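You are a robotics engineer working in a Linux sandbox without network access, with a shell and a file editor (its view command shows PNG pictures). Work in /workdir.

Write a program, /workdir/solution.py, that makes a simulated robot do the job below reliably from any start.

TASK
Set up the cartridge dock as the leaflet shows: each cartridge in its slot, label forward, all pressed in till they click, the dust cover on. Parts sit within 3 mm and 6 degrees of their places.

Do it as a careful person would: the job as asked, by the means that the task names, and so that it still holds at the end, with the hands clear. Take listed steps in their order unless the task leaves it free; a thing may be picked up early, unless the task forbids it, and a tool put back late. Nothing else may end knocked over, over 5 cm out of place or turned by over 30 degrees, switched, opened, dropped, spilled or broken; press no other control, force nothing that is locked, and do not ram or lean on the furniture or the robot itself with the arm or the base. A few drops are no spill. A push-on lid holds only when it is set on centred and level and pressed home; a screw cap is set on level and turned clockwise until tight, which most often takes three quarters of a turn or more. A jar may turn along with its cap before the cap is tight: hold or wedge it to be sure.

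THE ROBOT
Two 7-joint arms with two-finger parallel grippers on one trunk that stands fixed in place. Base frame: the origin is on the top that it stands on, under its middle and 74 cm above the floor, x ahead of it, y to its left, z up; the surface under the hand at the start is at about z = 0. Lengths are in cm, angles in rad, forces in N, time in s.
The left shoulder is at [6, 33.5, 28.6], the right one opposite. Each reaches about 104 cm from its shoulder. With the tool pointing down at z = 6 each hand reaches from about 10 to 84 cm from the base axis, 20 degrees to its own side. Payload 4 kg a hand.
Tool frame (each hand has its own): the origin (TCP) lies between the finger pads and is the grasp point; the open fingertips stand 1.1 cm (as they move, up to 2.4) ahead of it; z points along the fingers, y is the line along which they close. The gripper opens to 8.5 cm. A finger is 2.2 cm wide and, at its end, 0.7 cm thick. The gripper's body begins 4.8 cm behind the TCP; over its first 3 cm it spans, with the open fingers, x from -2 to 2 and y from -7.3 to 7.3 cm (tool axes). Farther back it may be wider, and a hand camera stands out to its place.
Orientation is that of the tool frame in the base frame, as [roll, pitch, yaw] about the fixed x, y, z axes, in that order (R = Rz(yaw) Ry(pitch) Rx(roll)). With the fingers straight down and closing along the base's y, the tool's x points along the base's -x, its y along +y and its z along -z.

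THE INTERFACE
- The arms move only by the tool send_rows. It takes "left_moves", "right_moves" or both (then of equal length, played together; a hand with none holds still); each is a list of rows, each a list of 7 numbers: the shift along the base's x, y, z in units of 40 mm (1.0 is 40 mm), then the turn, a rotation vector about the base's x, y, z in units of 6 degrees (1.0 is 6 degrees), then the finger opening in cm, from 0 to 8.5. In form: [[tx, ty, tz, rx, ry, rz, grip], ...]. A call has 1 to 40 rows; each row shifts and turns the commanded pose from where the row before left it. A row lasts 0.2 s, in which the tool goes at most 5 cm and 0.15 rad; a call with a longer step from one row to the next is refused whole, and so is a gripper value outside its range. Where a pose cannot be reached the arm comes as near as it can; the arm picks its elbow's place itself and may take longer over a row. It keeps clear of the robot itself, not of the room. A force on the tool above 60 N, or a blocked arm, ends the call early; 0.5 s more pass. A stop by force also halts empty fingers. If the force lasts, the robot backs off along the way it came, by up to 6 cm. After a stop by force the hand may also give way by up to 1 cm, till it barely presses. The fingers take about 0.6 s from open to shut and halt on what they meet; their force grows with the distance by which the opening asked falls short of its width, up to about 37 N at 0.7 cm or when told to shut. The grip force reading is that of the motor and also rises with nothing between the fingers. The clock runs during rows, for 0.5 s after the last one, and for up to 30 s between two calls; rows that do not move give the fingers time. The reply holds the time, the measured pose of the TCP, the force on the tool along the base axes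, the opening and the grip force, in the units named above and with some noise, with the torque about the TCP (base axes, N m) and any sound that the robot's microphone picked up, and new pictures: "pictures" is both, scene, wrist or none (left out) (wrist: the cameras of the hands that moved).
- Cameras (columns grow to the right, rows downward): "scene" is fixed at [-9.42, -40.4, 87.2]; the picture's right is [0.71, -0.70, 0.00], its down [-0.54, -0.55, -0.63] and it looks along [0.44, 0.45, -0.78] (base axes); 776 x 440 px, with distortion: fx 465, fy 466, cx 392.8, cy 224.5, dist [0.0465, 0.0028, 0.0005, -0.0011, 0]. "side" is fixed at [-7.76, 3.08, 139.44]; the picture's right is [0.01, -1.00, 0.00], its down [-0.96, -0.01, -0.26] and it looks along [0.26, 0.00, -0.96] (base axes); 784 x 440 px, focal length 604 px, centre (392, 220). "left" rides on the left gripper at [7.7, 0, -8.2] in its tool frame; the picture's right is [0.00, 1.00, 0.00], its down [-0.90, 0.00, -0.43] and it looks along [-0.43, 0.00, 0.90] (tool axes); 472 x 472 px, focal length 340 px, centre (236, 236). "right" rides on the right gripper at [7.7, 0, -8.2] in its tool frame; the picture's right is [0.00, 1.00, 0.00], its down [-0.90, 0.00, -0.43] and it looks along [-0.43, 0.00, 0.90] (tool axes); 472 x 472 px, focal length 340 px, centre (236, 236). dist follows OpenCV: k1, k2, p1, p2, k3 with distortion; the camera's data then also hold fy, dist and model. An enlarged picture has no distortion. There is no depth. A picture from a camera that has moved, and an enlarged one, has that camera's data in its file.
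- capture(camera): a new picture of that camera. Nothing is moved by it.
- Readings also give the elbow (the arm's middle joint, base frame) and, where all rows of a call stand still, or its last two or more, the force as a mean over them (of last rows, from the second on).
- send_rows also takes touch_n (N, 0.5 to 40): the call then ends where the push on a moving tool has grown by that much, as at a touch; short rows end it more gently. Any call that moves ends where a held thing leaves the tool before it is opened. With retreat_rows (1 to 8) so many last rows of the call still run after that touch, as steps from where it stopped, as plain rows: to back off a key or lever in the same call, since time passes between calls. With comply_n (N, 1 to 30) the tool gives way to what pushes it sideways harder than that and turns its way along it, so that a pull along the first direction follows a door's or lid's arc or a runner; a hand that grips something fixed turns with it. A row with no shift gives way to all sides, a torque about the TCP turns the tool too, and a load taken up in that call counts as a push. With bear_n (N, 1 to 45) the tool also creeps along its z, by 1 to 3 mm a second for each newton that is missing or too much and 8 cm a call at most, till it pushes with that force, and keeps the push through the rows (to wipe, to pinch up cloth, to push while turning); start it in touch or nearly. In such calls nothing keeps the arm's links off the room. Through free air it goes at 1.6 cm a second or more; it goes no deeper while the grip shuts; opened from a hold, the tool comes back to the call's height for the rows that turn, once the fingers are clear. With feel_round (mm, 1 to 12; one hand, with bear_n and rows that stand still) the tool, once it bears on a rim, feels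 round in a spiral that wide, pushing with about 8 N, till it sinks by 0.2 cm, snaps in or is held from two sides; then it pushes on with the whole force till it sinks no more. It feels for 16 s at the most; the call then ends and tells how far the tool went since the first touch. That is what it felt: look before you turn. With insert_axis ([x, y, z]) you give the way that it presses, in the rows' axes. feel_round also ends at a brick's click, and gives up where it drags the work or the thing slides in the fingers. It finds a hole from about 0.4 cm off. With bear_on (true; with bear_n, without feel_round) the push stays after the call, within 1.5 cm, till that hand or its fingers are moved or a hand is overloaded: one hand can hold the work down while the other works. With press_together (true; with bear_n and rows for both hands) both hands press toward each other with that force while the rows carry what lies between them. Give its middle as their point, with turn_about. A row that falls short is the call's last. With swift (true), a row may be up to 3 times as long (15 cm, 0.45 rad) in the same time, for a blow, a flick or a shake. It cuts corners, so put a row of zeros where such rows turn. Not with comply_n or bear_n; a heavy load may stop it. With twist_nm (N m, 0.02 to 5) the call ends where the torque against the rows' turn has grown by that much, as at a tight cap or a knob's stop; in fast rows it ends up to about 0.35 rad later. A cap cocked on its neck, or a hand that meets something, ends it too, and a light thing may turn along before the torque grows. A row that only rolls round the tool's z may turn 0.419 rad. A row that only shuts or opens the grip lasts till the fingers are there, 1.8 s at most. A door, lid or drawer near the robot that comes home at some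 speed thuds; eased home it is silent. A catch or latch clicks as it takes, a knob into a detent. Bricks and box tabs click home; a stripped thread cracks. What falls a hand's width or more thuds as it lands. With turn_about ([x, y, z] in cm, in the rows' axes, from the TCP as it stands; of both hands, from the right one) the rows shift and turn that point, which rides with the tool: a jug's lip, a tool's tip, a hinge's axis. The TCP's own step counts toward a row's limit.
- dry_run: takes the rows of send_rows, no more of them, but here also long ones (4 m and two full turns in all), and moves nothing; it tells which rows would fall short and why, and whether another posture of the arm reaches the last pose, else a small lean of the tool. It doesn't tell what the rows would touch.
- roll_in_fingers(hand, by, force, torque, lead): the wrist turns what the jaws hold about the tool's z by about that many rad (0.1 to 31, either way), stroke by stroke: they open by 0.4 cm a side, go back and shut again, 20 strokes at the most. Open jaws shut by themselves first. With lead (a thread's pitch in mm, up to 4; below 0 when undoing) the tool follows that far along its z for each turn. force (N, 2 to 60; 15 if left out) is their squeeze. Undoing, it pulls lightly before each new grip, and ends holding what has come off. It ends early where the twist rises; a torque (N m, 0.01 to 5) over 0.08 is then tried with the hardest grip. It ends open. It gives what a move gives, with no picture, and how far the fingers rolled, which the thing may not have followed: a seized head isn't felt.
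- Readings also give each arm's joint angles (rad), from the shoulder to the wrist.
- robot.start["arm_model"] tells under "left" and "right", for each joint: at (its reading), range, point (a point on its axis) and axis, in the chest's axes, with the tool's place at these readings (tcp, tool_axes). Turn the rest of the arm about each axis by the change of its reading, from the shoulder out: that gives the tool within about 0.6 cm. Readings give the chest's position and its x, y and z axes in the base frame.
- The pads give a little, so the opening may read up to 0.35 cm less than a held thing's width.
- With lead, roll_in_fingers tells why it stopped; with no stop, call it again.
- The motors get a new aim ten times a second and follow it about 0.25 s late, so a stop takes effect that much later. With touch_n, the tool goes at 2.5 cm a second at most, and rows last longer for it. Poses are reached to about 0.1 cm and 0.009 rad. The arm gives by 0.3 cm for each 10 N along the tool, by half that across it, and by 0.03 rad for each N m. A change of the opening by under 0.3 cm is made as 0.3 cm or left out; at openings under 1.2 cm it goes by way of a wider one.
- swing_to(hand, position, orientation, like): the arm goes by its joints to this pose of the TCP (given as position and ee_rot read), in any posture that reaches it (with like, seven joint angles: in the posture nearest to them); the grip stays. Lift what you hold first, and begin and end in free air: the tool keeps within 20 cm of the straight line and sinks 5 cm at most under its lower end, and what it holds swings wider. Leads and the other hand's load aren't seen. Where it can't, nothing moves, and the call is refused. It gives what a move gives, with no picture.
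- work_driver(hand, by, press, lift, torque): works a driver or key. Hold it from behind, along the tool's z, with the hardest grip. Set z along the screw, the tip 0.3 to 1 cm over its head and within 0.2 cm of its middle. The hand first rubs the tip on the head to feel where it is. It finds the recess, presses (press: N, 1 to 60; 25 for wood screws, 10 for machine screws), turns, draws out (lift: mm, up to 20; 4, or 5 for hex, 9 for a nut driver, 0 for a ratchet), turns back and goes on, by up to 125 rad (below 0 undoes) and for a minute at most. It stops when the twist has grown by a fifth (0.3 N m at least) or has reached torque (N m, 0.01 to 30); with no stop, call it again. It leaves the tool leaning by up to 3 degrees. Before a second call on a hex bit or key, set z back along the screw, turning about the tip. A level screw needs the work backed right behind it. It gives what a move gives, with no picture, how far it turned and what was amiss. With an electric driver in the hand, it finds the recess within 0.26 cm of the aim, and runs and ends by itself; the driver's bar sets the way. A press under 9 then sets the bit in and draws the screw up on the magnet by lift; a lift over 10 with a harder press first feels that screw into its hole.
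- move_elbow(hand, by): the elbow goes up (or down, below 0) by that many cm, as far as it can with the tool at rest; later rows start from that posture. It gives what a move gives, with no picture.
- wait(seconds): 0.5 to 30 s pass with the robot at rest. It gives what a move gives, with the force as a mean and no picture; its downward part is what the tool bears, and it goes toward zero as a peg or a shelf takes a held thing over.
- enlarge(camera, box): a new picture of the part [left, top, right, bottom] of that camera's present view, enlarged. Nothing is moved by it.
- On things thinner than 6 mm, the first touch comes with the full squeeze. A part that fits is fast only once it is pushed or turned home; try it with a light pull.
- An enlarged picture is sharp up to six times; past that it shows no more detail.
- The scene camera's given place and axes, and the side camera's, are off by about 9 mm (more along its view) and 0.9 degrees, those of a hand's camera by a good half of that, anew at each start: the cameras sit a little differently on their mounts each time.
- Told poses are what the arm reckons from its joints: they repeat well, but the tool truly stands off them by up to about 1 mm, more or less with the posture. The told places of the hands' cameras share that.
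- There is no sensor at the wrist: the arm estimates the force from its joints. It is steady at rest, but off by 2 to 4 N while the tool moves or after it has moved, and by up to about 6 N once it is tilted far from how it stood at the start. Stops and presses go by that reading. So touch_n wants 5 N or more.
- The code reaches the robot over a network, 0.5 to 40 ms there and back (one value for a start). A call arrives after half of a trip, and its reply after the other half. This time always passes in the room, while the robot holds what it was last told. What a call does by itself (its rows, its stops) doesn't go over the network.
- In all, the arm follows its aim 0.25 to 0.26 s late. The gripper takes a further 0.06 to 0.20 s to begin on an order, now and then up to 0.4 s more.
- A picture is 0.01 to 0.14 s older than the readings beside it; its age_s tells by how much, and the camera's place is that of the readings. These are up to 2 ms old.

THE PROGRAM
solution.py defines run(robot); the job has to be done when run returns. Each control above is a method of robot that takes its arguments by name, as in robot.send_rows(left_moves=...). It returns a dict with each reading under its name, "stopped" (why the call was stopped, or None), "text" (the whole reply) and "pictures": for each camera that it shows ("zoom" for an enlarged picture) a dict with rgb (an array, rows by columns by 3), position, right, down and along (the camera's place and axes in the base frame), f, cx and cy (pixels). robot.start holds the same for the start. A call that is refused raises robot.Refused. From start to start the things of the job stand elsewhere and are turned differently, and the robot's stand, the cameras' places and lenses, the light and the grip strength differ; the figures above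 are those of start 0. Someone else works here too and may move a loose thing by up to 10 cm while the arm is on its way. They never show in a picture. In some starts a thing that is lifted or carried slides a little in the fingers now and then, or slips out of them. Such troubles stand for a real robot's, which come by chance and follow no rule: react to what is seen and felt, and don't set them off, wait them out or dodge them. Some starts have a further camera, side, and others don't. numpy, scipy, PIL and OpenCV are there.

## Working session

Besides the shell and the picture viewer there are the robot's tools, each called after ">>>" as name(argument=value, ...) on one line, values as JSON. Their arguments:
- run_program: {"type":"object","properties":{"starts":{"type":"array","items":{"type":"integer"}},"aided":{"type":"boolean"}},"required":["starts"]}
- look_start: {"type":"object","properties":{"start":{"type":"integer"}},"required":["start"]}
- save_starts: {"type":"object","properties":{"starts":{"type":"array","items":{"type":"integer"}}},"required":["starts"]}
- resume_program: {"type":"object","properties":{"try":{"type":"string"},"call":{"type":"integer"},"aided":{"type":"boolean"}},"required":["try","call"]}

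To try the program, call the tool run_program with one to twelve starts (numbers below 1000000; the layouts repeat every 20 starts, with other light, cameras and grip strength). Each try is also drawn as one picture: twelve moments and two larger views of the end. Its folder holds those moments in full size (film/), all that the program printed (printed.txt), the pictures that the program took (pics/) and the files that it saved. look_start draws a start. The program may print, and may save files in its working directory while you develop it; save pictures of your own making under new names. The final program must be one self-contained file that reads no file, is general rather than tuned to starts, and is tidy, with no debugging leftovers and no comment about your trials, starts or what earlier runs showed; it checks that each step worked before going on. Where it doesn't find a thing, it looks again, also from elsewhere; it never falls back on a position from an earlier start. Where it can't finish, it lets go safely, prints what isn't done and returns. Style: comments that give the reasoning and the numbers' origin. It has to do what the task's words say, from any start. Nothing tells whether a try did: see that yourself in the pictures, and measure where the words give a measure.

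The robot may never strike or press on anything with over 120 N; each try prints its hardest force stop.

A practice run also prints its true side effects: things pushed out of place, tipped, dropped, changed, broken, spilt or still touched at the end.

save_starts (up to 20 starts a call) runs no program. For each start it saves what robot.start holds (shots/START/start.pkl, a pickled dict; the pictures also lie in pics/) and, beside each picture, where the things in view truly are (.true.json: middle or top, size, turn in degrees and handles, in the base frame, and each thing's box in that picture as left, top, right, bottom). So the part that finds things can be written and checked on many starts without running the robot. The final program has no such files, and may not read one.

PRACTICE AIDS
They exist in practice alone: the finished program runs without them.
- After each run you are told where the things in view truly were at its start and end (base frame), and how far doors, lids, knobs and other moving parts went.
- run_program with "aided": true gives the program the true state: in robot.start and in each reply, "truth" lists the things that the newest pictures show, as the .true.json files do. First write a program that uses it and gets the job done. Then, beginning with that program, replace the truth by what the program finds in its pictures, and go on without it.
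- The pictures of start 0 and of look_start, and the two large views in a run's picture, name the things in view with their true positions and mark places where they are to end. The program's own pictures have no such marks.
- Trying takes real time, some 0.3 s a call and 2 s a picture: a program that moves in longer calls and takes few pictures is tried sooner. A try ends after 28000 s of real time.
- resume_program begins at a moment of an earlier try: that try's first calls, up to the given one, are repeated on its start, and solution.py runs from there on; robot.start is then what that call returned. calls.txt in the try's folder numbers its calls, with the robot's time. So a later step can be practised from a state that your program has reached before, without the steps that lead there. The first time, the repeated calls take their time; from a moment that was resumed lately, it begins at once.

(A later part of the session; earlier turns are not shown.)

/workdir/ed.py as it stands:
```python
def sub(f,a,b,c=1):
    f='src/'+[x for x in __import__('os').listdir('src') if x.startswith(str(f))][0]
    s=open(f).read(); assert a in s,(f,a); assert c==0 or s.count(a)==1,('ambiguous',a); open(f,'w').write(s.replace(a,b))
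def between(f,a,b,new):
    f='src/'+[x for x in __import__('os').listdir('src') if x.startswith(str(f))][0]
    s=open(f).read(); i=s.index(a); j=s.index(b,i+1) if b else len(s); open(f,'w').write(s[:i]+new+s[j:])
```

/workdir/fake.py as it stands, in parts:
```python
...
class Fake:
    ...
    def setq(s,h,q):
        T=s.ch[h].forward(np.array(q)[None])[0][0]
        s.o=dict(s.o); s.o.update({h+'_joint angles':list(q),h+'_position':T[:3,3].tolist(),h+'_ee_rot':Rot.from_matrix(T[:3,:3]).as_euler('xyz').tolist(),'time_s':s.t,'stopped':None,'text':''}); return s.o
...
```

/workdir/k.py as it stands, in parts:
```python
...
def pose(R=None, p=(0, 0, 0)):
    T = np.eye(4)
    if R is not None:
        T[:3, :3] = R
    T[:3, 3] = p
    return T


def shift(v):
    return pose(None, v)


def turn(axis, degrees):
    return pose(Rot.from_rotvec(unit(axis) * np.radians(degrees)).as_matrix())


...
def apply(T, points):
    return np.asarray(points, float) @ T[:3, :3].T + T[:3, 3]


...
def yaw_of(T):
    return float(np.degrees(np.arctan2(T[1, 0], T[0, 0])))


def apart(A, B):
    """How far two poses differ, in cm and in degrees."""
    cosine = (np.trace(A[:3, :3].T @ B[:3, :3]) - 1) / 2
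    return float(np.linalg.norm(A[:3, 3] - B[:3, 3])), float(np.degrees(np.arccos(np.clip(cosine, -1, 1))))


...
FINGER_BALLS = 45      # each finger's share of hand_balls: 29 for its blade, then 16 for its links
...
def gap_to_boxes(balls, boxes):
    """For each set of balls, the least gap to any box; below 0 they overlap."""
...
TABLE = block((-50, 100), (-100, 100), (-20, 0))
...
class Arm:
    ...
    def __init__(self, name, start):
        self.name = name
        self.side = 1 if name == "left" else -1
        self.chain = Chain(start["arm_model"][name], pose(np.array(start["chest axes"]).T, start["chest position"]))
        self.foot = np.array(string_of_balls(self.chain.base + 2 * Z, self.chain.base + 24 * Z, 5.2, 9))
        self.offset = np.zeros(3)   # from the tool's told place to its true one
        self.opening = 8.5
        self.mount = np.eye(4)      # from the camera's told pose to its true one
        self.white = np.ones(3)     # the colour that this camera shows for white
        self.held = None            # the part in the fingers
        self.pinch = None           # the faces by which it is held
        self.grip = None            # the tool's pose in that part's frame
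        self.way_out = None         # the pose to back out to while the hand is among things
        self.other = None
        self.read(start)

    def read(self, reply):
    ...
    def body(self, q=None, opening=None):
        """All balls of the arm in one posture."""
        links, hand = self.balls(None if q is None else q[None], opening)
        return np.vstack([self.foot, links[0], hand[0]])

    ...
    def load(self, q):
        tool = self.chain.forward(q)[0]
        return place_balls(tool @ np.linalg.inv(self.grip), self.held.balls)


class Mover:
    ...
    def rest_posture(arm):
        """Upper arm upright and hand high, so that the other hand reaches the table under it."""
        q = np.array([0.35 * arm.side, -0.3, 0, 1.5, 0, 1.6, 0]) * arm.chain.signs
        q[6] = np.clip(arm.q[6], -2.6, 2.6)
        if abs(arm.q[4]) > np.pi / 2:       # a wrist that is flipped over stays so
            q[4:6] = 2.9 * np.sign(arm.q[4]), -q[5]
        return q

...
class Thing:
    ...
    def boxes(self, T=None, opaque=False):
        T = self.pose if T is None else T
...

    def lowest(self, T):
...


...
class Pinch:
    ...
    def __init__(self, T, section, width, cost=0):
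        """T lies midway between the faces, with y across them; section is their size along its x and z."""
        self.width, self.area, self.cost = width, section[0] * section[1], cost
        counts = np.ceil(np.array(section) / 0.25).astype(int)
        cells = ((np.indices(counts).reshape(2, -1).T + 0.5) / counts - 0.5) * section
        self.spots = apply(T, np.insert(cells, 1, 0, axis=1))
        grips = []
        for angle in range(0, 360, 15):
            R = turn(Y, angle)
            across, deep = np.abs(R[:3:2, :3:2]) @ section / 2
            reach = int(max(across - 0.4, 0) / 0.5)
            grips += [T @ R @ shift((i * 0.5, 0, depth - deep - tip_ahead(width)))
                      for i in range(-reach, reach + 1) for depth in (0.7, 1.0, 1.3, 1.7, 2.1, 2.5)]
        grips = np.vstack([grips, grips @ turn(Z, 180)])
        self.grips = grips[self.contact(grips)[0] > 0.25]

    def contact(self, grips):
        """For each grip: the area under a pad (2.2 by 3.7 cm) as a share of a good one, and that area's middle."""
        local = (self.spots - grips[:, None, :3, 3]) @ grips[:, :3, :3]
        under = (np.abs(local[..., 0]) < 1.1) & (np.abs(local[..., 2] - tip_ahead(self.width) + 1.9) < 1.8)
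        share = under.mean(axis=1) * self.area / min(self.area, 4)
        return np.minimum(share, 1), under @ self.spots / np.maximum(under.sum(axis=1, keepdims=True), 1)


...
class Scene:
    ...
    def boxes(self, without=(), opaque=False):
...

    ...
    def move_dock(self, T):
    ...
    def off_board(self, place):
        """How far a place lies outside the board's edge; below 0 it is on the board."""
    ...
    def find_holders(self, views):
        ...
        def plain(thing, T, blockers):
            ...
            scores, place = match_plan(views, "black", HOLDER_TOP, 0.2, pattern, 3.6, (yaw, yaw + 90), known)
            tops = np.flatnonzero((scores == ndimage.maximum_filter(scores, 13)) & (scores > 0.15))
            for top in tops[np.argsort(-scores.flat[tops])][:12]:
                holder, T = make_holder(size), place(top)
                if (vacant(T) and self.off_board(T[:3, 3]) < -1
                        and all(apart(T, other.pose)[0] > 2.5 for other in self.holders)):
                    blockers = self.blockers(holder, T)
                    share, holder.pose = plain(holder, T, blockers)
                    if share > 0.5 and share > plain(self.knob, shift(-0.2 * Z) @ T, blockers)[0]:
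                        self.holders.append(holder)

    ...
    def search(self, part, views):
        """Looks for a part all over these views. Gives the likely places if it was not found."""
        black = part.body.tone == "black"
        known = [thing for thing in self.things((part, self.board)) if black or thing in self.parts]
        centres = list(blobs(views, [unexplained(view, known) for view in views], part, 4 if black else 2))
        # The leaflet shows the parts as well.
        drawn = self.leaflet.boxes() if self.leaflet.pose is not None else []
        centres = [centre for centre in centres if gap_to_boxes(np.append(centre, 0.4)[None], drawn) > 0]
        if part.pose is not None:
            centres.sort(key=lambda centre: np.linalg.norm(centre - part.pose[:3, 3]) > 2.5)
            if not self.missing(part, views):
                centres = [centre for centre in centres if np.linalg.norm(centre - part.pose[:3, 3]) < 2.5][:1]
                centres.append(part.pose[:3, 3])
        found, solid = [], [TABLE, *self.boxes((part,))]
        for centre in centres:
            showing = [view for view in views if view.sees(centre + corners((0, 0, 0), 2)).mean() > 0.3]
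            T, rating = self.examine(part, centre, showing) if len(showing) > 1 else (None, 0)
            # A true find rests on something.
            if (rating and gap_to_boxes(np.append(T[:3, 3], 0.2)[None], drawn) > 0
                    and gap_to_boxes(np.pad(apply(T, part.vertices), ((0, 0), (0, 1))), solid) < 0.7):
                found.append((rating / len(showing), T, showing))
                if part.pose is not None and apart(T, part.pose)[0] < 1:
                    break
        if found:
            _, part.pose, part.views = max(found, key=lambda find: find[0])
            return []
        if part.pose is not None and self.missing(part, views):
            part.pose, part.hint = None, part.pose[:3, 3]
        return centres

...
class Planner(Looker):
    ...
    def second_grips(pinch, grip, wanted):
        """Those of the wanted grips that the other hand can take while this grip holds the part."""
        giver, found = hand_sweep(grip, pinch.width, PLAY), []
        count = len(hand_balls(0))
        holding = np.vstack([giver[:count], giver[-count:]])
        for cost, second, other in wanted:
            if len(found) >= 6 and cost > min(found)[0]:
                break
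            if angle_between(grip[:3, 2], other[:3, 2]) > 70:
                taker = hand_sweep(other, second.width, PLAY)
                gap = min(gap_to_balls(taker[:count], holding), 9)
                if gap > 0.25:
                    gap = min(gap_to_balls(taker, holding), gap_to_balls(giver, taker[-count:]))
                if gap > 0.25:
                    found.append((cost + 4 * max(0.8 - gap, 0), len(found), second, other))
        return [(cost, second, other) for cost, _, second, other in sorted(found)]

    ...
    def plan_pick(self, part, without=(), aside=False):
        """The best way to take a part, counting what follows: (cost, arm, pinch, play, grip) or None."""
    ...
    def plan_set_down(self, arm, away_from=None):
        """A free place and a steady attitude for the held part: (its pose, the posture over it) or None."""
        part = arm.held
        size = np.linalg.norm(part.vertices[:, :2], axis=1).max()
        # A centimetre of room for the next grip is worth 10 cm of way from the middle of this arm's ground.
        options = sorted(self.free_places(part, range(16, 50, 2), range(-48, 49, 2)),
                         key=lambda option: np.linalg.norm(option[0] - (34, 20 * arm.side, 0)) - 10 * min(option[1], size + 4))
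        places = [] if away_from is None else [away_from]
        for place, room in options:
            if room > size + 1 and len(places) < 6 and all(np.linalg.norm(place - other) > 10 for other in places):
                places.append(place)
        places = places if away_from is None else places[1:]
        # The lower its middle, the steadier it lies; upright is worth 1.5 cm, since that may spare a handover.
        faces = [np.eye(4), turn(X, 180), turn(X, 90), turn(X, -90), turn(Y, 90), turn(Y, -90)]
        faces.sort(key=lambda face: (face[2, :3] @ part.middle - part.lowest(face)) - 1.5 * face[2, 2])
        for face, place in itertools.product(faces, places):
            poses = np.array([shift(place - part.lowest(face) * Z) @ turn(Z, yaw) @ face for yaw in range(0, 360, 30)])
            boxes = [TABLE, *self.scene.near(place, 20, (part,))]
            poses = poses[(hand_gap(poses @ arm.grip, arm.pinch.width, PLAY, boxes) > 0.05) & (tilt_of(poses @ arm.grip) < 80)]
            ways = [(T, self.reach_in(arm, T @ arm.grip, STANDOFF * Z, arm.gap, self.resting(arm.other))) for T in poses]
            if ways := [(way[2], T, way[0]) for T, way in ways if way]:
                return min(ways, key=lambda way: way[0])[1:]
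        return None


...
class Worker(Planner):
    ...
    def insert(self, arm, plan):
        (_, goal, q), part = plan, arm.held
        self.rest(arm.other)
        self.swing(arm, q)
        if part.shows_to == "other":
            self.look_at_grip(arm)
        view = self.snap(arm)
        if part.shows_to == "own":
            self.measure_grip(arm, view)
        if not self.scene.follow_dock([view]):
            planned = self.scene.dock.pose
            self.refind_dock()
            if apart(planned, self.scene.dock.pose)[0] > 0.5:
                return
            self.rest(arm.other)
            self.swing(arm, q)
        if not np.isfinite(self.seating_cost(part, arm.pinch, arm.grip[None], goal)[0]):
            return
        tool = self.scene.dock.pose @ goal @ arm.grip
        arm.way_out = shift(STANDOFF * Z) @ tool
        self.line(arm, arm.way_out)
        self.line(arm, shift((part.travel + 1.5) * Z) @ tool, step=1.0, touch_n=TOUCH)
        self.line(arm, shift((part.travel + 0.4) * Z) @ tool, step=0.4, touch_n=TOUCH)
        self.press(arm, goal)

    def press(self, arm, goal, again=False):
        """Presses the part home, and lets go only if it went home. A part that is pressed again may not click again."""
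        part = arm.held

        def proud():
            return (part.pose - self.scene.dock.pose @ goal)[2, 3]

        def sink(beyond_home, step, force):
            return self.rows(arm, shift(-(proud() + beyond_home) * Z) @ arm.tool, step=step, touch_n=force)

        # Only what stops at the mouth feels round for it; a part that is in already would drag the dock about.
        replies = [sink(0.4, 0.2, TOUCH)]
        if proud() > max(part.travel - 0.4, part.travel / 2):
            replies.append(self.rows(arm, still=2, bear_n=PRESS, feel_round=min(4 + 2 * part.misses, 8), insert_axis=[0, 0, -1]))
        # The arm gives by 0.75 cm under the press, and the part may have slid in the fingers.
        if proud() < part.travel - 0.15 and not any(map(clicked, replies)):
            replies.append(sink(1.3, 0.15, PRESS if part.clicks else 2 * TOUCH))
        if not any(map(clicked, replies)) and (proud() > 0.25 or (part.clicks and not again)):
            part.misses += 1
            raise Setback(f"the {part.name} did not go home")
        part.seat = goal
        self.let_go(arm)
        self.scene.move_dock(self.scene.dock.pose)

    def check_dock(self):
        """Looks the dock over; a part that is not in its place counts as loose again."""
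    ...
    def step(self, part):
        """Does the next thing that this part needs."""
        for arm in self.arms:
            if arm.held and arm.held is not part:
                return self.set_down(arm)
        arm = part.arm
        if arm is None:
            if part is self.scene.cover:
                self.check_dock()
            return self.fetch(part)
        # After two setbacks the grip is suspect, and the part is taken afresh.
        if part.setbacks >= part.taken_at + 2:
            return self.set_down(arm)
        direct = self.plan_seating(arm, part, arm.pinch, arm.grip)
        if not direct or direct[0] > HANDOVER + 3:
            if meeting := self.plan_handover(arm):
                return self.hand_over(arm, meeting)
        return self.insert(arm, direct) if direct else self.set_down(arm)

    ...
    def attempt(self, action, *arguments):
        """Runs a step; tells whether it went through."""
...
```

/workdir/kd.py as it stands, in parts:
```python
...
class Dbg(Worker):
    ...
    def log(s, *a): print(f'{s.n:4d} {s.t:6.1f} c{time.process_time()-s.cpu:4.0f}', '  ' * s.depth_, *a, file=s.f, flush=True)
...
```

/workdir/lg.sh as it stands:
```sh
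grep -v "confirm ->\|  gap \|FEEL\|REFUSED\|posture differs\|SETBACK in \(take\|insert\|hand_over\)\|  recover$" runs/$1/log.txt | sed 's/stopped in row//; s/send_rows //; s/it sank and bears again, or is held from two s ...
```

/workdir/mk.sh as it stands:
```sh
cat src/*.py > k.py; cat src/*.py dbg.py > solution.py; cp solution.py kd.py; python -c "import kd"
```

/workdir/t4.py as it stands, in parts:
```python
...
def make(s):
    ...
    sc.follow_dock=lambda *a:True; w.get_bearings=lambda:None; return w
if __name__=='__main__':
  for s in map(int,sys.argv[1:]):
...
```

```bash
cd /workdir && cat > tmp/e2.py <<'EOF'
from ed import *
sub(45,'''            reach = int(max(across - 0.4, 0) / 0.5)
''','''            reach = int((across + 0.4) / 0.5)
''')
sub(45,"for depth in (0.7, 1.0, 1.3, 1.7, 2.1, 2.5)]","for depth in (0.45, 0.7, 1.0, 1.3, 1.7, 2.1, 2.5)]")
sub(45,'''        """For each grip: the area under a pad (2.2 by 3.7 cm) as a share of a good one, and that area's middle."""
''','''        """For each grip: the area under a pad (2.2 by 3.7 cm) as a share of a good one, and that area's middle.

        An area to one side of the pad counts for less, since the part may turn out of the fingers there.
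        """
''')
sub(45,'''        share = under.mean(axis=1) * self.area / min(self.area, 4)
        return np.minimum(share, 1), under @ self.spots / np.maximum(under.sum(axis=1, keepdims=True), 1)
''','''        share = np.minimum(under.mean(axis=1) * self.area / min(self.area, 4), 1)
        weights = under / np.maximum(under.sum(axis=1, keepdims=True), 1)
        return share * (1 - 0.4 * np.abs((weights * local[..., 0]).sum(axis=1))), weights @ self.spots
''')
sub(80,'''        holding = np.vstack([giver[:count], giver[-count:]])
''','''        holding = np.vstack([giver[:count], giver[-count:]])
        holding[2 * FINGER_BALLS:count, 3] += 0.6       # only the fingers may come very close
''')
sub(80,'''        for face, place in itertools.product(faces, places):
            poses = np.array([shift(place - part.lowest(face) * Z) @ turn(Z, yaw) @ face for yaw in range(0, 360, 30)])
''','''        # Where the fingers stand out beyond the part, it has to be let go a little over the ground.
        for height, face, place in itertools.product((0, 0.5, 1.3), faces, places):
            poses = np.array([shift(place + (height - part.lowest(face)) * Z) @ turn(Z, yaw) @ face for yaw in range(0, 360, 30)])
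''')
sub(60,'''                    if share > 0.5 and share > plain(self.knob, shift(-0.2 * Z) @ T, blockers)[0]:
''','''                    knobs = shift(-0.2 * Z) @ T, shift(0.25 * Z) @ T @ turn(Y, 90)      # upright, and on its side
                    if share > 0.5 and all(share > plain(self.knob, knob, blockers)[0] for knob in knobs):
''')
sub(60,'''        found, solid = [], [TABLE, *self.boxes((part,))]
''','''        found, ground = [], [TABLE, *self.boxes((part,))]
        bulk = [TABLE, *(box for box in self.boxes((part, *self.holders), opaque=True) if min(box[1]) > 0.7)]
''')
sub(60,'''            # A true find rests on something.
            if (rating and gap_to_boxes(np.append(T[:3, 3], 0.2)[None], drawn) > 0
                    and gap_to_boxes(np.pad(apply(T, part.vertices), ((0, 0), (0, 1))), solid) < 0.7):
''','''            # A true find rests on something, and is not sunk into it as a shadow would be.
            if (rating and gap_to_boxes(np.append(T[:3, 3], 0.2)[None], drawn) > 0
                    and gap_to_boxes(np.pad(apply(T, part.vertices), ((0, 0), (0, 1))), ground) < 0.7
                    and gap_to_boxes(np.append(T[:3, 3], part.body.size.min() / 2)[None], bulk) > -0.45):
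''')
sub(90,'''            if part is self.scene.cover:
                self.check_dock()
''','''            # The last chance to check the other parts is before the cover comes over them.
            if part is self.scene.cover and part.pose is not None and apart(part.pose, self.scene.dock.pose)[0] > 20:
                self.check_dock()
''')
sub(90,'''        tool = self.scene.dock.pose @ goal @ arm.grip
''','''        tool = shift(arm.aim) @ self.scene.dock.pose @ goal @ arm.grip
''')
sub(90,'''        part.seat = goal
''','''        # Where the part truly went in tells how far this arm's aim is off; half of that is put down to chance.
        arm.aim[:2] += 0.5 * (np.clip((part.pose - self.scene.dock.pose @ goal)[:2, 3], -0.4, 0.4) - arm.aim[:2])
        part.seat = goal
''')
sub(40,'''        self.opening = 8.5
''','''        self.aim = np.zeros(3)      # what is added to a place on the dock so as to hit it
        self.opening = 8.5
''')
EOF
PYTHONPATH=. python tmp/e2.py && sh mk.sh; ls tmp/scene*.pkl | wc -l; cat fake.py; cat t6.py; python - <<'EOF'
import pickle,glob,numpy as np
for s in range(20):
    d=pickle.load(open(f'/workdir/tmp/scene{s}.pkl','rb')); P=d['poses']
    print(s, round(np.linalg.norm((P['dust cover']-P['dock'])[:3,3]),1), end='; ')
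EOF
```

```text
20
import numpy as np,dev,copy
from scipy.spatial.transform import Rotation as Rot
class Fake:
    class Refused(Exception): pass
    def __init__(s,n,S,verbose=True):
        s.S=S; s.start=dev.load(n); s.o=dict(s.start); s.v=verbose; s.t=0
        s.ch={h:S.Chain(s.start['arm_model'][h],S.pose(np.array(s.start['chest axes']).T,s.start['chest position'])) for h in('left','right')}
    def setq(s,h,q):
        T=s.ch[h].forward(np.array(q)[None])[0][0]
        s.o=dict(s.o); s.o.update({h+'_joint angles':list(q),h+'_position':T[:3,3].tolist(),h+'_ee_rot':Rot.from_matrix(T[:3,:3]).as_euler('xyz').tolist(),'time_s':s.t,'stopped':None,'text':''}); return s.o
    def swing_to(s,hand,position,orientation,like):
        d=abs(np.array(like)-s.o[hand+'_joint angles']).max(); s.t+=.6+d*3
        if s.v: print('  swing',hand,np.round(position,1),np.round(like,2),round(d,2))
        return s.setq(hand,like)
    def send_rows(s,**k):
        for h in s.ch:
            if h+'_moves' in k:
                q=np.array(s.o[h+'_joint angles'])[None]; T=s.ch[h].forward(q)[0][0]
                for r in k[h+'_moves']:
                    T[:3,3]+=4*np.array(r[:3]); T[:3,:3]=Rot.from_rotvec(np.radians(6*np.array(r[3:6]))).as_matrix()@T[:3,:3]; q,ok=s.ch[h].refine(q,T); s.t+=.2
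                s.t+=.5; s.setq(h,q[0]); s.o[h+'_finger_gap']=r[6]
        return s.o
    def wait(s,seconds): return s.o
from t4 import *
import traceback
o=W.route
def route(s,arm,goal):
    r=o(s,arm,goal)
    if r is None:
        st=[f.name for f in traceback.extract_stack()[-5:-1]]
        ok=sum(o(s,arm,goal) is not None for _ in range(5))
        print('FAIL',arm.name,st,arm.q.round(1),goal.round(1),s.free_gap(arm,np.array([arm.q,goal])).round(1),arm.tool[:3,3].round(0),'other',arm.other.tool[:3,3].round(0),'retry ok',ok,flush=True)
    return r
W.route=route
for s in map(int,sys.argv[1:]):
    w=make(s); t0=time.time(); w.work(); print(s,round(w.robot.t),round(time.time()-t0),[x for x in w.log.split() if x[:2]=="v("])
0 31.8; 1 32.7; 2 23.2; 3 32.9; 4 23.2; 5 23.2; 6 31.3; 7 32.6; 8 27.9; 9 30.4; 10 23.2; 11 23.1; 12 29.2; 13 23.1; 14 23.2; 15 23.1; 16 26.0; 17 24.6; 18 23.1; 19 33.1; 
```

```bash
cd /workdir && export OMP_NUM_THREADS=1 OPENBLAS_NUM_THREADS=1; cat > mc.py <<'EOF'
from t4 import *
import multiprocessing as mp, io, contextlib
X,Y,Z=S.X,S.Y,S.Z
FACES=[np.eye(4),S.turn(X,180),S.turn(X,90),S.turn(X,-90),S.turn(Y,90),S.turn(Y,-90)]
def setup(seed):
    rng=np.random.default_rng(seed); w=make(seed%20); sc=w.scene; k=rng.choice([0,1,2,3,4,5,6,6,7,7]); p=sc.parts[k]; home=p.pose[:3,3].copy()
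    for o in sc.parts[:k]: o.seat=o.goals[0]
    sc.move_dock(sc.dock.pose)
    for a in w.arms: w.robot.setq(a.name,w.rest_posture(a)); a.read(w.robot.o)
    while True:
        f=rng.choice(6,p=[0,.08,.08,.08,.38,.38] if k<7 else [.3,.3,.1,.1,.1,.1]); c=[home,sc.dock.pose[:3,3]][rng.random()<.6]
        xy=c[:2]+rng.normal(0,1,2)*(4 if c is home else [7,12]); 
        loc=S.apply(np.linalg.inv(sc.dock.pose),[*xy,0]); on=abs(loc[0])<5.5 and abs(loc[1])<11.5
        z=4.3 if on else .9*(sc.off_board([*xy,0])<0)
        T=S.shift([*xy,z-p.lowest(FACES[f])])@S.turn(Z,rng.uniform(0,360))@FACES[f]
        pts=np.pad(S.apply(T,np.vstack([s.spots for s in p.solids]+[p.vertices])),((0,0),(0,1)))
        if S.gap_to_boxes(pts,sc.boxes((p,))+S.ROOM)>-0.02 and xy[0]>11: p.pose=T; return w,p,f,on
def one(seed):
    w,p,f,on=setup(seed); t0=time.time(); T=p.pose; out=io.StringIO()
    with contextlib.redirect_stdout(out):
        if MODE=='pick': ok=bool(w.plan_pick(p))
        else:
            for i in range(14):
                if not w.attempt(w.step,p): p.setbacks+=1
                if p.seat is not None or p.setbacks>3: break
            ok=p.seat is not None
    return ok,f"{seed} {p.name[:3]} face{f} {'deck' if on else ''} at {T[:3,3].round(1)} yaw {S.yaw_of(T):.0f} dock y{w.scene.dock.pose[1,3]:.0f} cpu {time.time()-t0:.0f} "+w.log.replace('\n   ',' |')+' '+' '.join(dict.fromkeys(out.getvalue().splitlines())),p.setbacks,'SETDOWN' in w.log
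if __name__=='__main__':
    MODE=sys.argv[1]; seeds=range(int(sys.argv[2]),int(sys.argv[3])) if len(sys.argv)==4 else [int(x) for x in sys.argv[2].split(',')]
    with mp.Pool(2) as P: R=P.map(one,seeds,1)
    for ok,s,n,sd in R:
        if not ok or n or sd or len(sys.argv)<4: print('ok  ' if ok else 'FAIL',s[:260])
    print(sum(r[0] for r in R),len(R))
EOF
time timeout 570 python mc.py pick 0 400
```

```text
real	9m30.011s
user	0m0.354s
sys	0m0.057s
```

```bash
cd /workdir && export OMP_NUM_THREADS=1 OPENBLAS_NUM_THREADS=1; pkill -f mc.py; time timeout 200 python mc.py pick 0,1,2,3,4,5,6,7,8,9,10,11
```

```text
ok   0 kno face0 deck at [36.7  1.6  5.2] yaw -31 dock y8 cpu 4  
ok   1 blu face2 deck at [30.5 -0.1  6.4] yaw -90 dock y3 cpu 1  
ok   2 kno face0 deck at [38.   1.4  5.2] yaw -158 dock y8 cpu 3  
ok   3 kno face0  at [ 18.2 -31.7   0.9] yaw 156 dock y8 cpu 19  
ok   4 lin face4  at [24.6 -8.5  1.4] yaw 136 dock y-2 cpu 1  
ok   5 lin face3  at [47.2 10.4  1.8] yaw -56 dock y8 cpu 2  
ok   6 blu face5  at [35.7 24.6  1.7] yaw 67 dock y8 cpu 1  
ok   7 kno face4  at [ 13.1 -27.9   1.4] yaw -46 dock y8 cpu 4  
ok   8 lin face5  at [ 33.5 -24.7   1.4] yaw 141 dock y3 cpu 2  
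ok   9 blu face5  at [14.  15.9  0.8] yaw 175 dock y8 cpu 0  
ok   10 lin face4  at [25.8 10.6  1.4] yaw 56 dock y8 cpu 1  
ok   11 yel face1  at [ 41.2 -14.1   3. ] yaw 133 dock y8 cpu 1  
12 12
real	0m23.912s
user	0m40.408s
sys	0m0.241s
```

```bash
cd /workdir && export OMP_NUM_THREADS=1 OPENBLAS_NUM_THREADS=1; time timeout 570 python mc.py pick 12 250
```

```text
FAIL 32 kno face5  at [ 11.5 -28.9   1.4] yaw 114 dock y3 cpu 0  
FAIL 104 lin face5 deck at [35.9 -2.   4.8] yaw -89 dock y-2 cpu 0  
FAIL 115 lin face1 deck at [37.8  8.1  5.9] yaw 90 dock y3 cpu 0  
FAIL 124 kno face3  at [ 12.8 -30.    1.4] yaw -22 dock y-2 cpu 1  
FAIL 135 blu face4  at [14.2 36.1  0.8] yaw 66 dock y3 cpu 0  
FAIL 224 kno face0  at [ 11.9 -31.2   0.9] yaw -131 dock y-2 cpu 1  
FAIL 237 lin face1 deck at [39.8 10.9  5.9] yaw -6 dock y8 cpu 0  
231 238
real	7m25.292s
user	14m30.547s
sys	0m2.730s
```

```bash
cd /workdir && export OMP_NUM_THREADS=1 OPENBLAS_NUM_THREADS=1; sed -i 's/^CHAOS = .*/CHAOS = 0/' dbg.py && sh mk.sh && sed -i 's/mp.Pool(2)/mp.Pool(int(__import__("os").environ.get("NP",2)))/' mc.py && (NP=1 nohup nice python mc.py full 300 400 > tmp/mcfull.txt 2>&1 &)
```

```text
(no output)
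```

>>> run_program(starts=[62,69,41,70,71,72,73,74,75,76], aided=true)

```text
start 62: the program ran to its end; ended at 1021 s after 615 calls; force stops 0; side effects: none; picture: runs/020_start62/film.png
truly, at the start (base frame, cm): dust cover middle [41.0, 30.5, 4.3], turned -90.0 degrees; purple design cartridge middle [26.4, 34.8, 1.7], turned -95.0 degrees; yellow design cartridge middle [27.3, -17.5, 1.7], turned 111.0 degrees; green design cartridge middle [50.1, 35.1, 1.3], turned -88.0 degrees; red design cartridge middle [18.3, 14.5, 1.7], turned 180.0 degrees; blue design cartridge middle [23.5, 28.7, 3.7], turned 152.0 degrees; orange design cartridge middle [19.3, 5.0, 1.7], turned -93.0 degrees; link stick middle [22.0, 8.0, 3.2], turned -90.0 degrees; selector knob middle [19.2, -25.8, 1.5], turned -141.0 degrees; dock leaflet middle [59.5, 8.0, 13.3], turned -90.0 degrees; cartridge dock middle [36.0, 8.0, 3.2], turned -90.0 degrees; blue project board middle [32.5, 8.0, 1.0], turned -90.0 degrees
truly, at the end (base frame, cm): dust cover middle [35.9, 10.5, 7.7], turned -90.0 degrees; purple design cartridge middle [38.3, 15.8, 5.7], turned -90.0 degrees; yellow design cartridge middle [38.3, 10.4, 5.7], turned -90.0 degrees; green design cartridge middle [38.3, 5.0, 5.7], turned -90.0 degrees; red design cartridge middle [33.7, 15.8, 5.7], turned -90.0 degrees; blue design cartridge middle [33.7, 10.4, 5.7], turned -90.0 degrees; orange design cartridge middle [33.7, 5.0, 5.7], turned -90.0 degrees; link stick middle [39.0, -1.4, 5.2], turned -90.0 degrees; selector knob middle [33.2, -1.4, 5.3], turned -162.0 degrees
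undone [] setbacks [1, 0, 0, 0, 0, 0, 0, 0, 0] time 1021 cpu 78

start 69: the program ran to its end; ended at 995 s after 595 calls; force stops 0; side effects: none; picture: runs/020_start69/film.png
truly, at the start (base frame, cm): dust cover middle [30.6, 37.8, 4.3], turned -166.0 degrees; purple design cartridge middle [14.9, 7.1, 1.3], turned 134.0 degrees; yellow design cartridge middle [29.8, -18.3, 1.7], turned 162.0 degrees; green design cartridge middle [49.3, 36.2, 1.5], turned -126.0 degrees; red design cartridge middle [18.3, -4.9, 1.7], turned 0.0 degrees; blue design cartridge middle [16.3, 19.1, 1.7], turned -114.0 degrees; orange design cartridge middle [12.0, -16.6, 0.8], turned 125.0 degrees; link stick middle [22.0, 8.0, 3.2], turned -90.0 degrees; selector knob middle [18.3, -25.8, 1.5], turned 2.0 degrees; dock leaflet middle [59.5, 8.0, 13.3], turned -90.0 degrees; cartridge dock middle [36.0, 8.0, 3.2], turned -90.0 degrees; blue project board middle [32.5, 8.0, 1.0], turned -90.0 degrees
truly, at the end (base frame, cm): dust cover middle [36.0, 10.5, 7.7], turned -90.0 degrees; purple design cartridge middle [38.3, 15.8, 5.7], turned -91.0 degrees; yellow design cartridge middle [38.3, 10.4, 5.7], turned -90.0 degrees; green design cartridge middle [38.3, 5.0, 5.7], turned -90.0 degrees; red design cartridge middle [33.7, 15.8, 5.7], turned -90.0 degrees; blue design cartridge middle [33.7, 10.4, 5.7], turned -90.0 degrees; orange design cartridge middle [33.7, 5.0, 5.7], turned -90.0 degrees; link stick middle [39.0, -1.4, 5.2], turned -90.0 degrees; selector knob middle [33.2, -1.4, 5.3], turned 21.0 degrees
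undone [] setbacks [0, 0, 0, 0, 0, 0, 0, 0, 0] time 995 cpu 65

start 41: the program ran to its end; ended at 981 s after 579 calls; force stops 0; side effects: none; picture: runs/020_start41/film.png
truly, at the start (base frame, cm): dust cover middle [44.0, 34.6, 4.3], turned -80.0 degrees; purple design cartridge middle [18.0, -6.5, 1.7], turned -177.0 degrees; yellow design cartridge middle [28.2, -23.4, 1.7], turned 93.0 degrees; green design cartridge middle [27.2, 25.0, 3.7], turned -167.0 degrees; red design cartridge middle [13.8, 15.5, 1.1], turned 93.0 degrees; blue design cartridge middle [24.1, -0.2, 1.7], turned -58.0 degrees; orange design cartridge middle [13.7, -21.1, 1.2], turned 121.0 degrees; link stick middle [22.0, 3.0, 3.2], turned -90.0 degrees; selector knob middle [17.9, -33.9, 0.9], turned -131.0 degrees; dock leaflet middle [60.2, 1.0, 13.3], turned -90.0 degrees; cartridge dock middle [36.0, 3.0, 3.2], turned -90.0 degrees; blue project board middle [32.5, 3.0, 1.0], turned -90.0 degrees
truly, at the end (base frame, cm): dust cover middle [36.0, 5.5, 7.7], turned -90.0 degrees; purple design cartridge middle [38.3, 10.8, 5.7], turned -90.0 degrees; yellow design cartridge middle [38.3, 5.4, 5.7], turned -90.0 degrees; green design cartridge middle [38.3, 0.0, 5.7], turned -90.0 degrees; red design cartridge middle [33.7, 10.8, 5.7], turned -89.0 degrees; blue design cartridge middle [33.7, 5.4, 5.7], turned -90.0 degrees; orange design cartridge middle [33.7, 0.0, 5.7], turned -90.0 degrees; link stick middle [39.0, -6.4, 5.2], turned -90.0 degrees; selector knob middle [33.2, -6.4, 5.3], turned -106.0 degrees
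undone [] setbacks [0, 0, 0, 0, 0, 0, 0, 0, 0] time 980 cpu 52

start 70: the program ran to its end; ended at 1179 s after 683 calls; force stops 0; side effects: none; picture: runs/020_start70/film.png
truly, at the start (base frame, cm): dust cover middle [41.0, 30.5, 4.3], turned -90.0 degrees; purple design cartridge middle [14.0, -4.6, 1.2], turned 13.0 degrees; yellow design cartridge middle [30.6, -17.4, 1.7], turned 105.0 degrees; green design cartridge middle [29.3, 35.9, 1.7], turned -10.0 degrees; red design cartridge middle [15.6, -9.9, 1.5], turned -76.0 degrees; blue design cartridge middle [15.2, 33.7, 1.4], turned 28.0 degrees; orange design cartridge middle [22.6, 4.3, 1.7], turned 89.0 degrees; link stick middle [22.0, 8.0, 3.2], turned -90.0 degrees; selector knob middle [14.1, -28.6, 0.9], turned 159.0 degrees; dock leaflet middle [59.5, 8.0, 13.3], turned -90.0 degrees; cartridge dock middle [36.0, 8.0, 3.2], turned -90.0 degrees; blue project board middle [32.5, 8.0, 1.0], turned -90.0 degrees
truly, at the end (base frame, cm): dust cover middle [36.1, 10.4, 7.7], turned -90.0 degrees; purple design cartridge middle [38.3, 15.8, 5.7], turned -90.0 degrees; yellow design cartridge middle [38.3, 10.4, 5.7], turned -90.0 degrees; green design cartridge middle [38.3, 5.0, 5.7], turned -90.0 degrees; red design cartridge middle [33.7, 15.9, 5.7], turned -90.0 degrees; blue design cartridge middle [33.7, 10.5, 5.7], turned -90.0 degrees; orange design cartridge middle [33.7, 5.0, 5.7], turned -90.0 degrees; link stick middle [38.9, -1.4, 5.2], turned -90.0 degrees; selector knob middle [33.1, -1.4, 5.3], turned -128.0 degrees
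undone [] setbacks [0, 0, 0, 0, 0, 0, 0, 1, 1] time 1179 cpu 103

start 71: the program ran to its end; ended at 1012 s after 605 calls; force stops 0; side effects: none; picture: runs/020_start71/film.png
truly, at the start (base frame, cm): dust cover middle [41.0, 30.5, 4.3], turned -90.0 degrees; purple design cartridge middle [17.9, 27.9, 1.7], turned -168.0 degrees; yellow design cartridge middle [28.1, -7.3, 1.7], turned -103.0 degrees; green design cartridge middle [31.4, 37.1, 1.7], turned 138.0 degrees; red design cartridge middle [15.5, -1.3, 1.5], turned -144.0 degrees; blue design cartridge middle [16.3, 5.8, 1.7], turned 86.0 degrees; orange design cartridge middle [20.3, -13.7, 1.7], turned -104.0 degrees; link stick middle [22.0, 8.0, 3.2], turned -90.0 degrees; selector knob middle [19.4, -20.7, 1.8], turned 25.0 degrees; dock leaflet middle [60.0, 20.5, 13.3], turned -90.0 degrees; cartridge dock middle [36.0, 8.0, 3.2], turned -90.0 degrees; blue project board middle [32.5, 8.0, 1.0], turned -90.0 degrees
truly, at the end (base frame, cm): dust cover middle [36.1, 10.5, 7.7], turned -90.0 degrees; purple design cartridge middle [38.3, 15.8, 5.7], turned -90.0 degrees; yellow design cartridge middle [38.3, 10.4, 5.7], turned -90.0 degrees; green design cartridge middle [38.3, 5.0, 5.7], turned -90.0 degrees; red design cartridge middle [33.7, 15.8, 5.7], turned -90.0 degrees; blue design cartridge middle [33.7, 10.4, 5.7], turned -90.0 degrees; orange design cartridge middle [33.7, 5.0, 5.7], turned -90.0 degrees; link stick middle [39.0, -1.4, 5.2], turned -90.0 degrees; selector knob middle [33.2, -1.4, 5.3], turned 45.0 degrees
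undone [] setbacks [0, 0, 0, 0, 0, 1, 0, 0, 0] time 1012 cpu 55

start 72: the program ran to its end; ended at 1106 s after 639 calls; force stops 0; side effects: none; picture: runs/020_start72/film.png
truly, at the start (base frame, cm): dust cover middle [39.4, 31.9, 4.3], turned -88.0 degrees; purple design cartridge middle [23.0, 26.1, 1.7], turned 58.0 degrees; yellow design cartridge middle [30.9, -23.8, 1.7], turned -58.0 degrees; green design cartridge middle [30.0, 18.6, 1.7], turned 90.0 degrees; red design cartridge middle [26.7, -6.4, 1.7], turned -84.0 degrees; blue design cartridge middle [12.7, 23.9, 0.8], turned -87.0 degrees; orange design cartridge middle [15.4, -8.4, 1.4], turned 164.0 degrees; link stick middle [22.0, 3.0, 3.2], turned -90.0 degrees; selector knob middle [19.8, -24.6, 1.8], turned -132.0 degrees; dock leaflet middle [59.5, 3.0, 13.3], turned -90.0 degrees; cartridge dock middle [36.0, 3.0, 3.2], turned -90.0 degrees; blue project board middle [32.5, 3.0, 1.0], turned -90.0 degrees
truly, at the end (base frame, cm): dust cover middle [36.0, 5.5, 7.7], turned -90.0 degrees; purple design cartridge middle [38.3, 10.8, 5.7], turned -90.0 degrees; yellow design cartridge middle [38.3, 5.4, 5.7], turned -90.0 degrees; green design cartridge middle [38.3, 0.0, 5.7], turned -90.0 degrees; red design cartridge middle [33.7, 10.9, 5.7], turned -90.0 degrees; blue design cartridge middle [33.7, 5.4, 5.7], turned -90.0 degrees; orange design cartridge middle [33.7, 0.0, 5.7], turned -90.0 degrees; link stick middle [39.0, -6.4, 5.2], turned -90.0 degrees; selector knob middle [33.2, -6.4, 5.3], turned -113.0 degrees
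undone [] setbacks [0, 0, 0, 0, 0, 0, 0, 0, 0] time 1106 cpu 66

start 73: the program ran to its end; ended at 906 s after 546 calls; force stops 0; side effects: none; picture: runs/020_start73/film.png
truly, at the start (base frame, cm): dust cover middle [41.0, 25.5, 4.3], turned -90.0 degrees; purple design cartridge middle [13.8, -1.9, 1.1], turned 101.0 degrees; yellow design cartridge middle [27.6, -6.4, 1.7], turned -5.0 degrees; green design cartridge middle [31.2, 28.8, 1.7], turned -177.0 degrees; red design cartridge middle [25.2, 28.5, 1.7], turned 166.0 degrees; blue design cartridge middle [19.4, 0.2, 1.7], turned 35.0 degrees; orange design cartridge middle [25.0, -25.2, 1.7], turned -114.0 degrees; link stick middle [22.0, 3.0, 3.2], turned -90.0 degrees; selector knob middle [22.9, -33.5, 0.9], turned 68.0 degrees; dock leaflet middle [60.1, 4.7, 13.3], turned -91.0 degrees; cartridge dock middle [36.0, 3.0, 3.2], turned -90.0 degrees; blue project board middle [32.5, 3.0, 1.0], turned -90.0 degrees
truly, at the end (base frame, cm): dust cover middle [36.1, 5.5, 7.7], turned -90.0 degrees; purple design cartridge middle [38.4, 10.8, 5.7], turned -90.0 degrees; yellow design cartridge middle [38.3, 5.4, 5.7], turned -90.0 degrees; green design cartridge middle [38.3, 0.0, 5.7], turned -90.0 degrees; red design cartridge middle [33.7, 10.9, 5.8], turned -90.0 degrees; blue design cartridge middle [33.7, 5.4, 5.7], turned -90.0 degrees; orange design cartridge middle [33.6, 0.1, 5.8], turned -90.0 degrees; link stick middle [38.9, -6.4, 5.2], turned -90.0 degrees; selector knob middle [33.1, -6.4, 5.3], turned 93.0 degrees
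undone [] setbacks [0, 0, 0, 0, 0, 0, 0, 0, 0] time 906 cpu 57

start 74: the program ran to its end; ended at 905 s after 553 calls; force stops 0; side effects: none; picture: runs/020_start74/film.png
truly, at the start (base frame, cm): dust cover middle [41.0, 30.5, 4.3], turned -90.0 degrees; purple design cartridge middle [16.8, 22.2, 1.7], turned -118.0 degrees; yellow design cartridge middle [34.5, -16.3, 1.7], turned -109.0 degrees; green design cartridge middle [28.3, 35.4, 1.7], turned 44.0 degrees; red design cartridge middle [21.8, 21.0, 3.7], turned 137.0 degrees; blue design cartridge middle [16.2, 10.2, 1.7], turned -122.0 degrees; orange design cartridge middle [24.0, -5.9, 3.7], turned -170.0 degrees; link stick middle [22.0, 8.0, 3.2], turned -90.0 degrees; selector knob middle [15.5, -29.4, 0.9], turned -111.0 degrees; dock leaflet middle [60.1, 5.3, 13.3], turned -90.0 degrees; cartridge dock middle [36.0, 8.0, 3.2], turned -90.0 degrees; blue project board middle [32.5, 8.0, 1.0], turned -90.0 degrees
truly, at the end (base frame, cm): dust cover middle [36.1, 10.5, 7.7], turned -90.0 degrees; purple design cartridge middle [38.3, 15.8, 5.7], turned -90.0 degrees; yellow design cartridge middle [38.3, 10.4, 5.7], turned -90.0 degrees; green design cartridge middle [38.3, 5.0, 5.7], turned -90.0 degrees; red design cartridge middle [33.7, 15.8, 5.7], turned -90.0 degrees; blue design cartridge middle [33.7, 10.4, 5.7], turned -90.0 degrees; orange design cartridge middle [33.7, 5.0, 5.7], turned -90.0 degrees; link stick middle [39.0, -1.4, 5.2], turned -90.0 degrees; selector knob middle [33.2, -1.4, 5.3], turned -101.0 degrees
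undone [] setbacks [0, 0, 0, 0, 0, 0, 0, 0, 0] time 905 cpu 64

start 75: the program ran to its end; ended at 1179 s after 729 calls; force stops 0; side effects: none; picture: runs/020_start75/film.png
truly, at the start (base frame, cm): dust cover middle [41.0, 25.5, 4.3], turned -90.0 degrees; purple design cartridge middle [17.5, -11.8, 1.7], turned 153.0 degrees; yellow design cartridge middle [31.0, -13.7, 3.7], turned 169.0 degrees; green design cartridge middle [31.2, 27.5, 1.7], turned -122.0 degrees; red design cartridge middle [16.8, 15.1, 1.7], turned 179.0 degrees; blue design cartridge middle [19.9, 25.7, 1.7], turned -46.0 degrees; orange design cartridge middle [25.4, -31.0, 1.4], turned -162.0 degrees; link stick middle [22.0, 3.0, 3.2], turned -90.0 degrees; selector knob middle [23.0, -24.5, 1.8], turned -90.0 degrees; dock leaflet middle [59.5, 3.0, 13.3], turned -90.0 degrees; cartridge dock middle [36.0, 3.0, 3.2], turned -90.0 degrees; blue project board middle [32.5, 3.0, 1.0], turned -90.0 degrees
truly, at the end (base frame, cm): dust cover middle [35.9, 5.5, 7.7], turned -90.0 degrees; purple design cartridge middle [38.3, 10.8, 5.7], turned -90.0 degrees; yellow design cartridge middle [38.3, 5.4, 5.7], turned -90.0 degrees; green design cartridge middle [38.3, 0.0, 5.7], turned -90.0 degrees; red design cartridge middle [33.7, 10.8, 5.7], turned -90.0 degrees; blue design cartridge middle [33.7, 5.4, 5.7], turned -90.0 degrees; orange design cartridge middle [33.7, 0.0, 5.7], turned -90.0 degrees; link stick middle [39.1, -6.4, 5.2], turned -90.0 degrees; selector knob middle [33.2, -6.4, 5.3], turned -36.0 degrees
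undone [] setbacks [0, 1, 0, 0, 0, 0, 1, 0, 0] time 1179 cpu 71

start 76: the program ran to its end; ended at 1106 s after 650 calls; force stops 0; side effects: none; picture: runs/020_start76/film.png
truly, at the start (base frame, cm): dust cover middle [41.4, 23.3, 4.3], turned -93.0 degrees; purple design cartridge middle [14.0, 16.5, 1.3], turned 149.0 degrees; yellow design cartridge middle [34.2, -31.3, 1.7], turned -126.0 degrees; green design cartridge middle [30.5, 28.1, 1.7], turned 105.0 degrees; red design cartridge middle [18.3, 13.3, 1.7], turned 3.0 degrees; blue design cartridge middle [15.3, 22.0, 1.5], turned -140.0 degrees; orange design cartridge middle [14.5, -21.7, 1.3], turned -65.0 degrees; link stick middle [22.0, -2.0, 3.2], turned -90.0 degrees; selector knob middle [21.6, -31.9, 1.8], turned -176.0 degrees; dock leaflet middle [59.5, -2.0, 13.3], turned -90.0 degrees; cartridge dock middle [36.0, -2.0, 3.2], turned -90.0 degrees; blue project board middle [32.5, -2.0, 1.0], turned -90.0 degrees
truly, at the end (base frame, cm): dust cover middle [36.1, 0.3, 7.7], turned -90.0 degrees; purple design cartridge middle [38.3, 5.8, 5.7], turned -90.0 degrees; yellow design cartridge middle [38.3, 0.4, 5.7], turned -90.0 degrees; green design cartridge middle [38.3, -5.0, 5.7], turned -90.0 degrees; red design cartridge middle [33.7, 5.8, 5.7], turned -90.0 degrees; blue design cartridge middle [33.7, 0.4, 5.7], turned -90.0 degrees; orange design cartridge middle [33.7, -5.0, 5.7], turned -90.0 degrees; link stick middle [39.0, -11.4, 5.2], turned -90.0 degrees; selector knob middle [33.2, -11.4, 5.3], turned -165.0 degrees
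undone [] setbacks [0, 0, 0, 0, 0, 1, 0, 0, 0] time 1106 cpu 68
```

```bash
cd /workdir; cat tmp/mcfull.txt; pgrep -f mc.py; for d in runs/020*; do echo "$(basename $d) feel $(grep -c FEEL $d/log.txt) snaps $(grep -c 'heard: snap' $d/log.txt) $(grep '^Setback' $d/log.txt | tr '\n' ' ')"; done; sh lg.sh 020_start73 150 | grep -A4 "press "
```

```text
multiprocessing.pool.RemoteTraceback: 
"""
Traceback (most recent call last):
  File "/workdir/mc.py", line 24, in one
    if not w.attempt(w.step,p): p.setbacks+=1
           ~~~~~~~~~^^^^^^^^^^
  File "/workdir/k.py", line 1933, in attempt
    action(*arguments)
    ~~~~~~^^^^^^^^^^^^
  File "/workdir/k.py", line 1921, in step
    return self.hand_over(arm, meeting)
           ~~~~~~~~~~~~~~^^^^^^^^^^^^^^
  File "/workdir/k.py", line 1822, in hand_over
    self.take(taker, part, pinch, PLAY, grip, giver.behind_fingers(giver.q))
    ~~~~~~~~~^^^^^^^^^^^^^^^^^^^^^^^^^^^^^^^^^^^^^^^^^^^^^^^^^^^^^^^^^^^^^^^
  File "/workdir/t4.py", line 22, in take
    super().take(arm,part,pinch,play,grip,other)
    ~~~~~~~~~~~~^^^^^^^^^^^^^^^^^^^^^^^^^^^^^^^^
  File "/workdir/k.py", line 1762, in take
    self.measure_grip(part.arm, view, edge_on=True)
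    ~~~~~~~~~~~~~~~~~^^^^^^^^^^^^^^^^^^^^^^^^^^^^^^
TypeError: W.measure_grip() got an unexpected keyword argument 'edge_on'
"""

The above exception was the direct cause of the following exception:

Traceback (most recent call last):
  File "/workdir/mc.py", line 30, in <module>
    with mp.Pool(int(__import__("os").environ.get("NP",2))) as P: R=P.map(one,seeds,1)
                                                                    ~~~~~^^^^^^^^^^^^^
TypeError: W.measure_grip() got an unexpected keyword argument 'edge_on'
020_start41 feel 4 snaps 8 
020_start62 feel 4 snaps 8 Setback: the fingers closed to 0.0 cm instead of 4.2 cm. 
020_start69 feel 3 snaps 8 
020_start70 feel 3 snaps 8 Setback: the knob slipped out of the left hand. Setback: the dust cover slipped out of the left hand. 
020_start71 feel 2 snaps 8 Setback: the orange cartridge slipped out of the right hand. 
020_start72 feel 3 snaps 8 
020_start73 feel 2 snaps 8 
020_start74 feel 2 snaps 8 
020_start75 feel 5 snaps 8 Setback: the yellow cartridge slipped out of the right hand. Setback: the link stick slipped out of the left hand. 
020_start76 feel 3 snaps 8 Setback: the orange cartridge did not go home. 
  88  162.9 c  21    press right
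  89  165.1 c  21      !! touch [-1.0, -2.0, -1.0] 4.2 proud 0.74
  90  168.5 c  21      !! None heard: snap [-7.0, -11.0, 23.0] 4.2 proud 0.06
  92  171.7 c  21      let_go off dock [0.07 0.57]
  92  171.7 c  21  locate yellow
--
 152  267.0 c  26    press left
 153  269.5 c  26      !! touch [1.0, 0.0, 2.0] 1.6 proud 0.56
 154  272.9 c  26      !! touch heard: snap [1.0, 1.0, 3.0] 1.6 proud 0.03
 156  275.7 c  26      let_go off dock [0.09 0.57]
 156  275.7 c  26  locate green
--
 217  371.7 c  31    press left
 218  373.2 c  31      !! touch [0.0, -0.0, 2.0] 1.6 proud 1.46
 219  376.8 c  31      !! sank heard: snap [0.0, -0.0, 3.0] 1.6 proud 0.15
 221  379.7 c  31      let_go off dock [0.15 1.43]
 221  379.7 c  31  locate red
--
 282  473.7 c  34    press left
 283  476.1 c  34      !! touch [-0.0, 0.0, 2.0] 1.6 proud 0.54
 284  479.2 c  34      !! touch heard: snap [-0.0, -0.0, 2.0] 1.6 proud 0.02
 286  482.0 c  34      let_go off dock [0.04 0.94]
 286  482.0 c  34  locate blue
--
 343  569.8 c  38    press left
 344  572.2 c  38      !! touch [0.0, -1.0, 1.0] 1.6 proud 0.62
 345  575.1 c  38      !! touch heard: snap [-1.0, 0.0, 2.0] 1.6 proud 0.07
 347  578.0 c  38      let_go off dock [0.08 0.74]
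 347  578.0 c  38  locate orange
--
 405  672.4 c  41    press right
 406  674.7 c  41      !! touch [2.0, 0.0, 1.0] 1.6 proud 0.68
 407  677.9 c  41      !! touch heard: snap [3.0, 1.0, 0.0] 1.6 proud 0.19
 409  680.9 c  41      let_go off dock [0.2  0.57]
 409  680.9 c  41  locate link stick
--
 439  725.5 c  43    press left
 440  727.9 c  43      !! touch [-1.0, -0.0, 2.0] 0.88 proud 0.53
 441  731.0 c  43      !! None heard: snap [-5.0, 6.0, 24.0] 0.88 proud -0.02
 443  734.3 c  43      let_go off dock [0.08 0.34]
 443  734.3 c  43  locate knob
--
 479  797.2 c  54    press left
 480  800.1 c  54      !! touch [0.0, -0.0, 2.0] 2.75 proud 0.09
 481  802.8 c  54      !! touch heard: snap [1.0, -0.0, 2.0] 2.75 proud -0.05
 483  805.6 c  54      let_go off dock [0.1  0.35]
 483  805.6 c  54  check_dock
--
 530  867.1 c  56    press left
 531  868.8 c  56      !! touch [-1.0, -0.0, 1.0] 1.41 proud 0.48
 532  884.5 c  57      !! sank [-1.0, -1.0, 0.0] 1.41 proud -0.03
 533  886.2 c  57      !! touch [-1.0, -0.0, 1.0] 1.41 proud -0.04
 535  889.9 c  57      let_go off dock [0.08 1.55]
```

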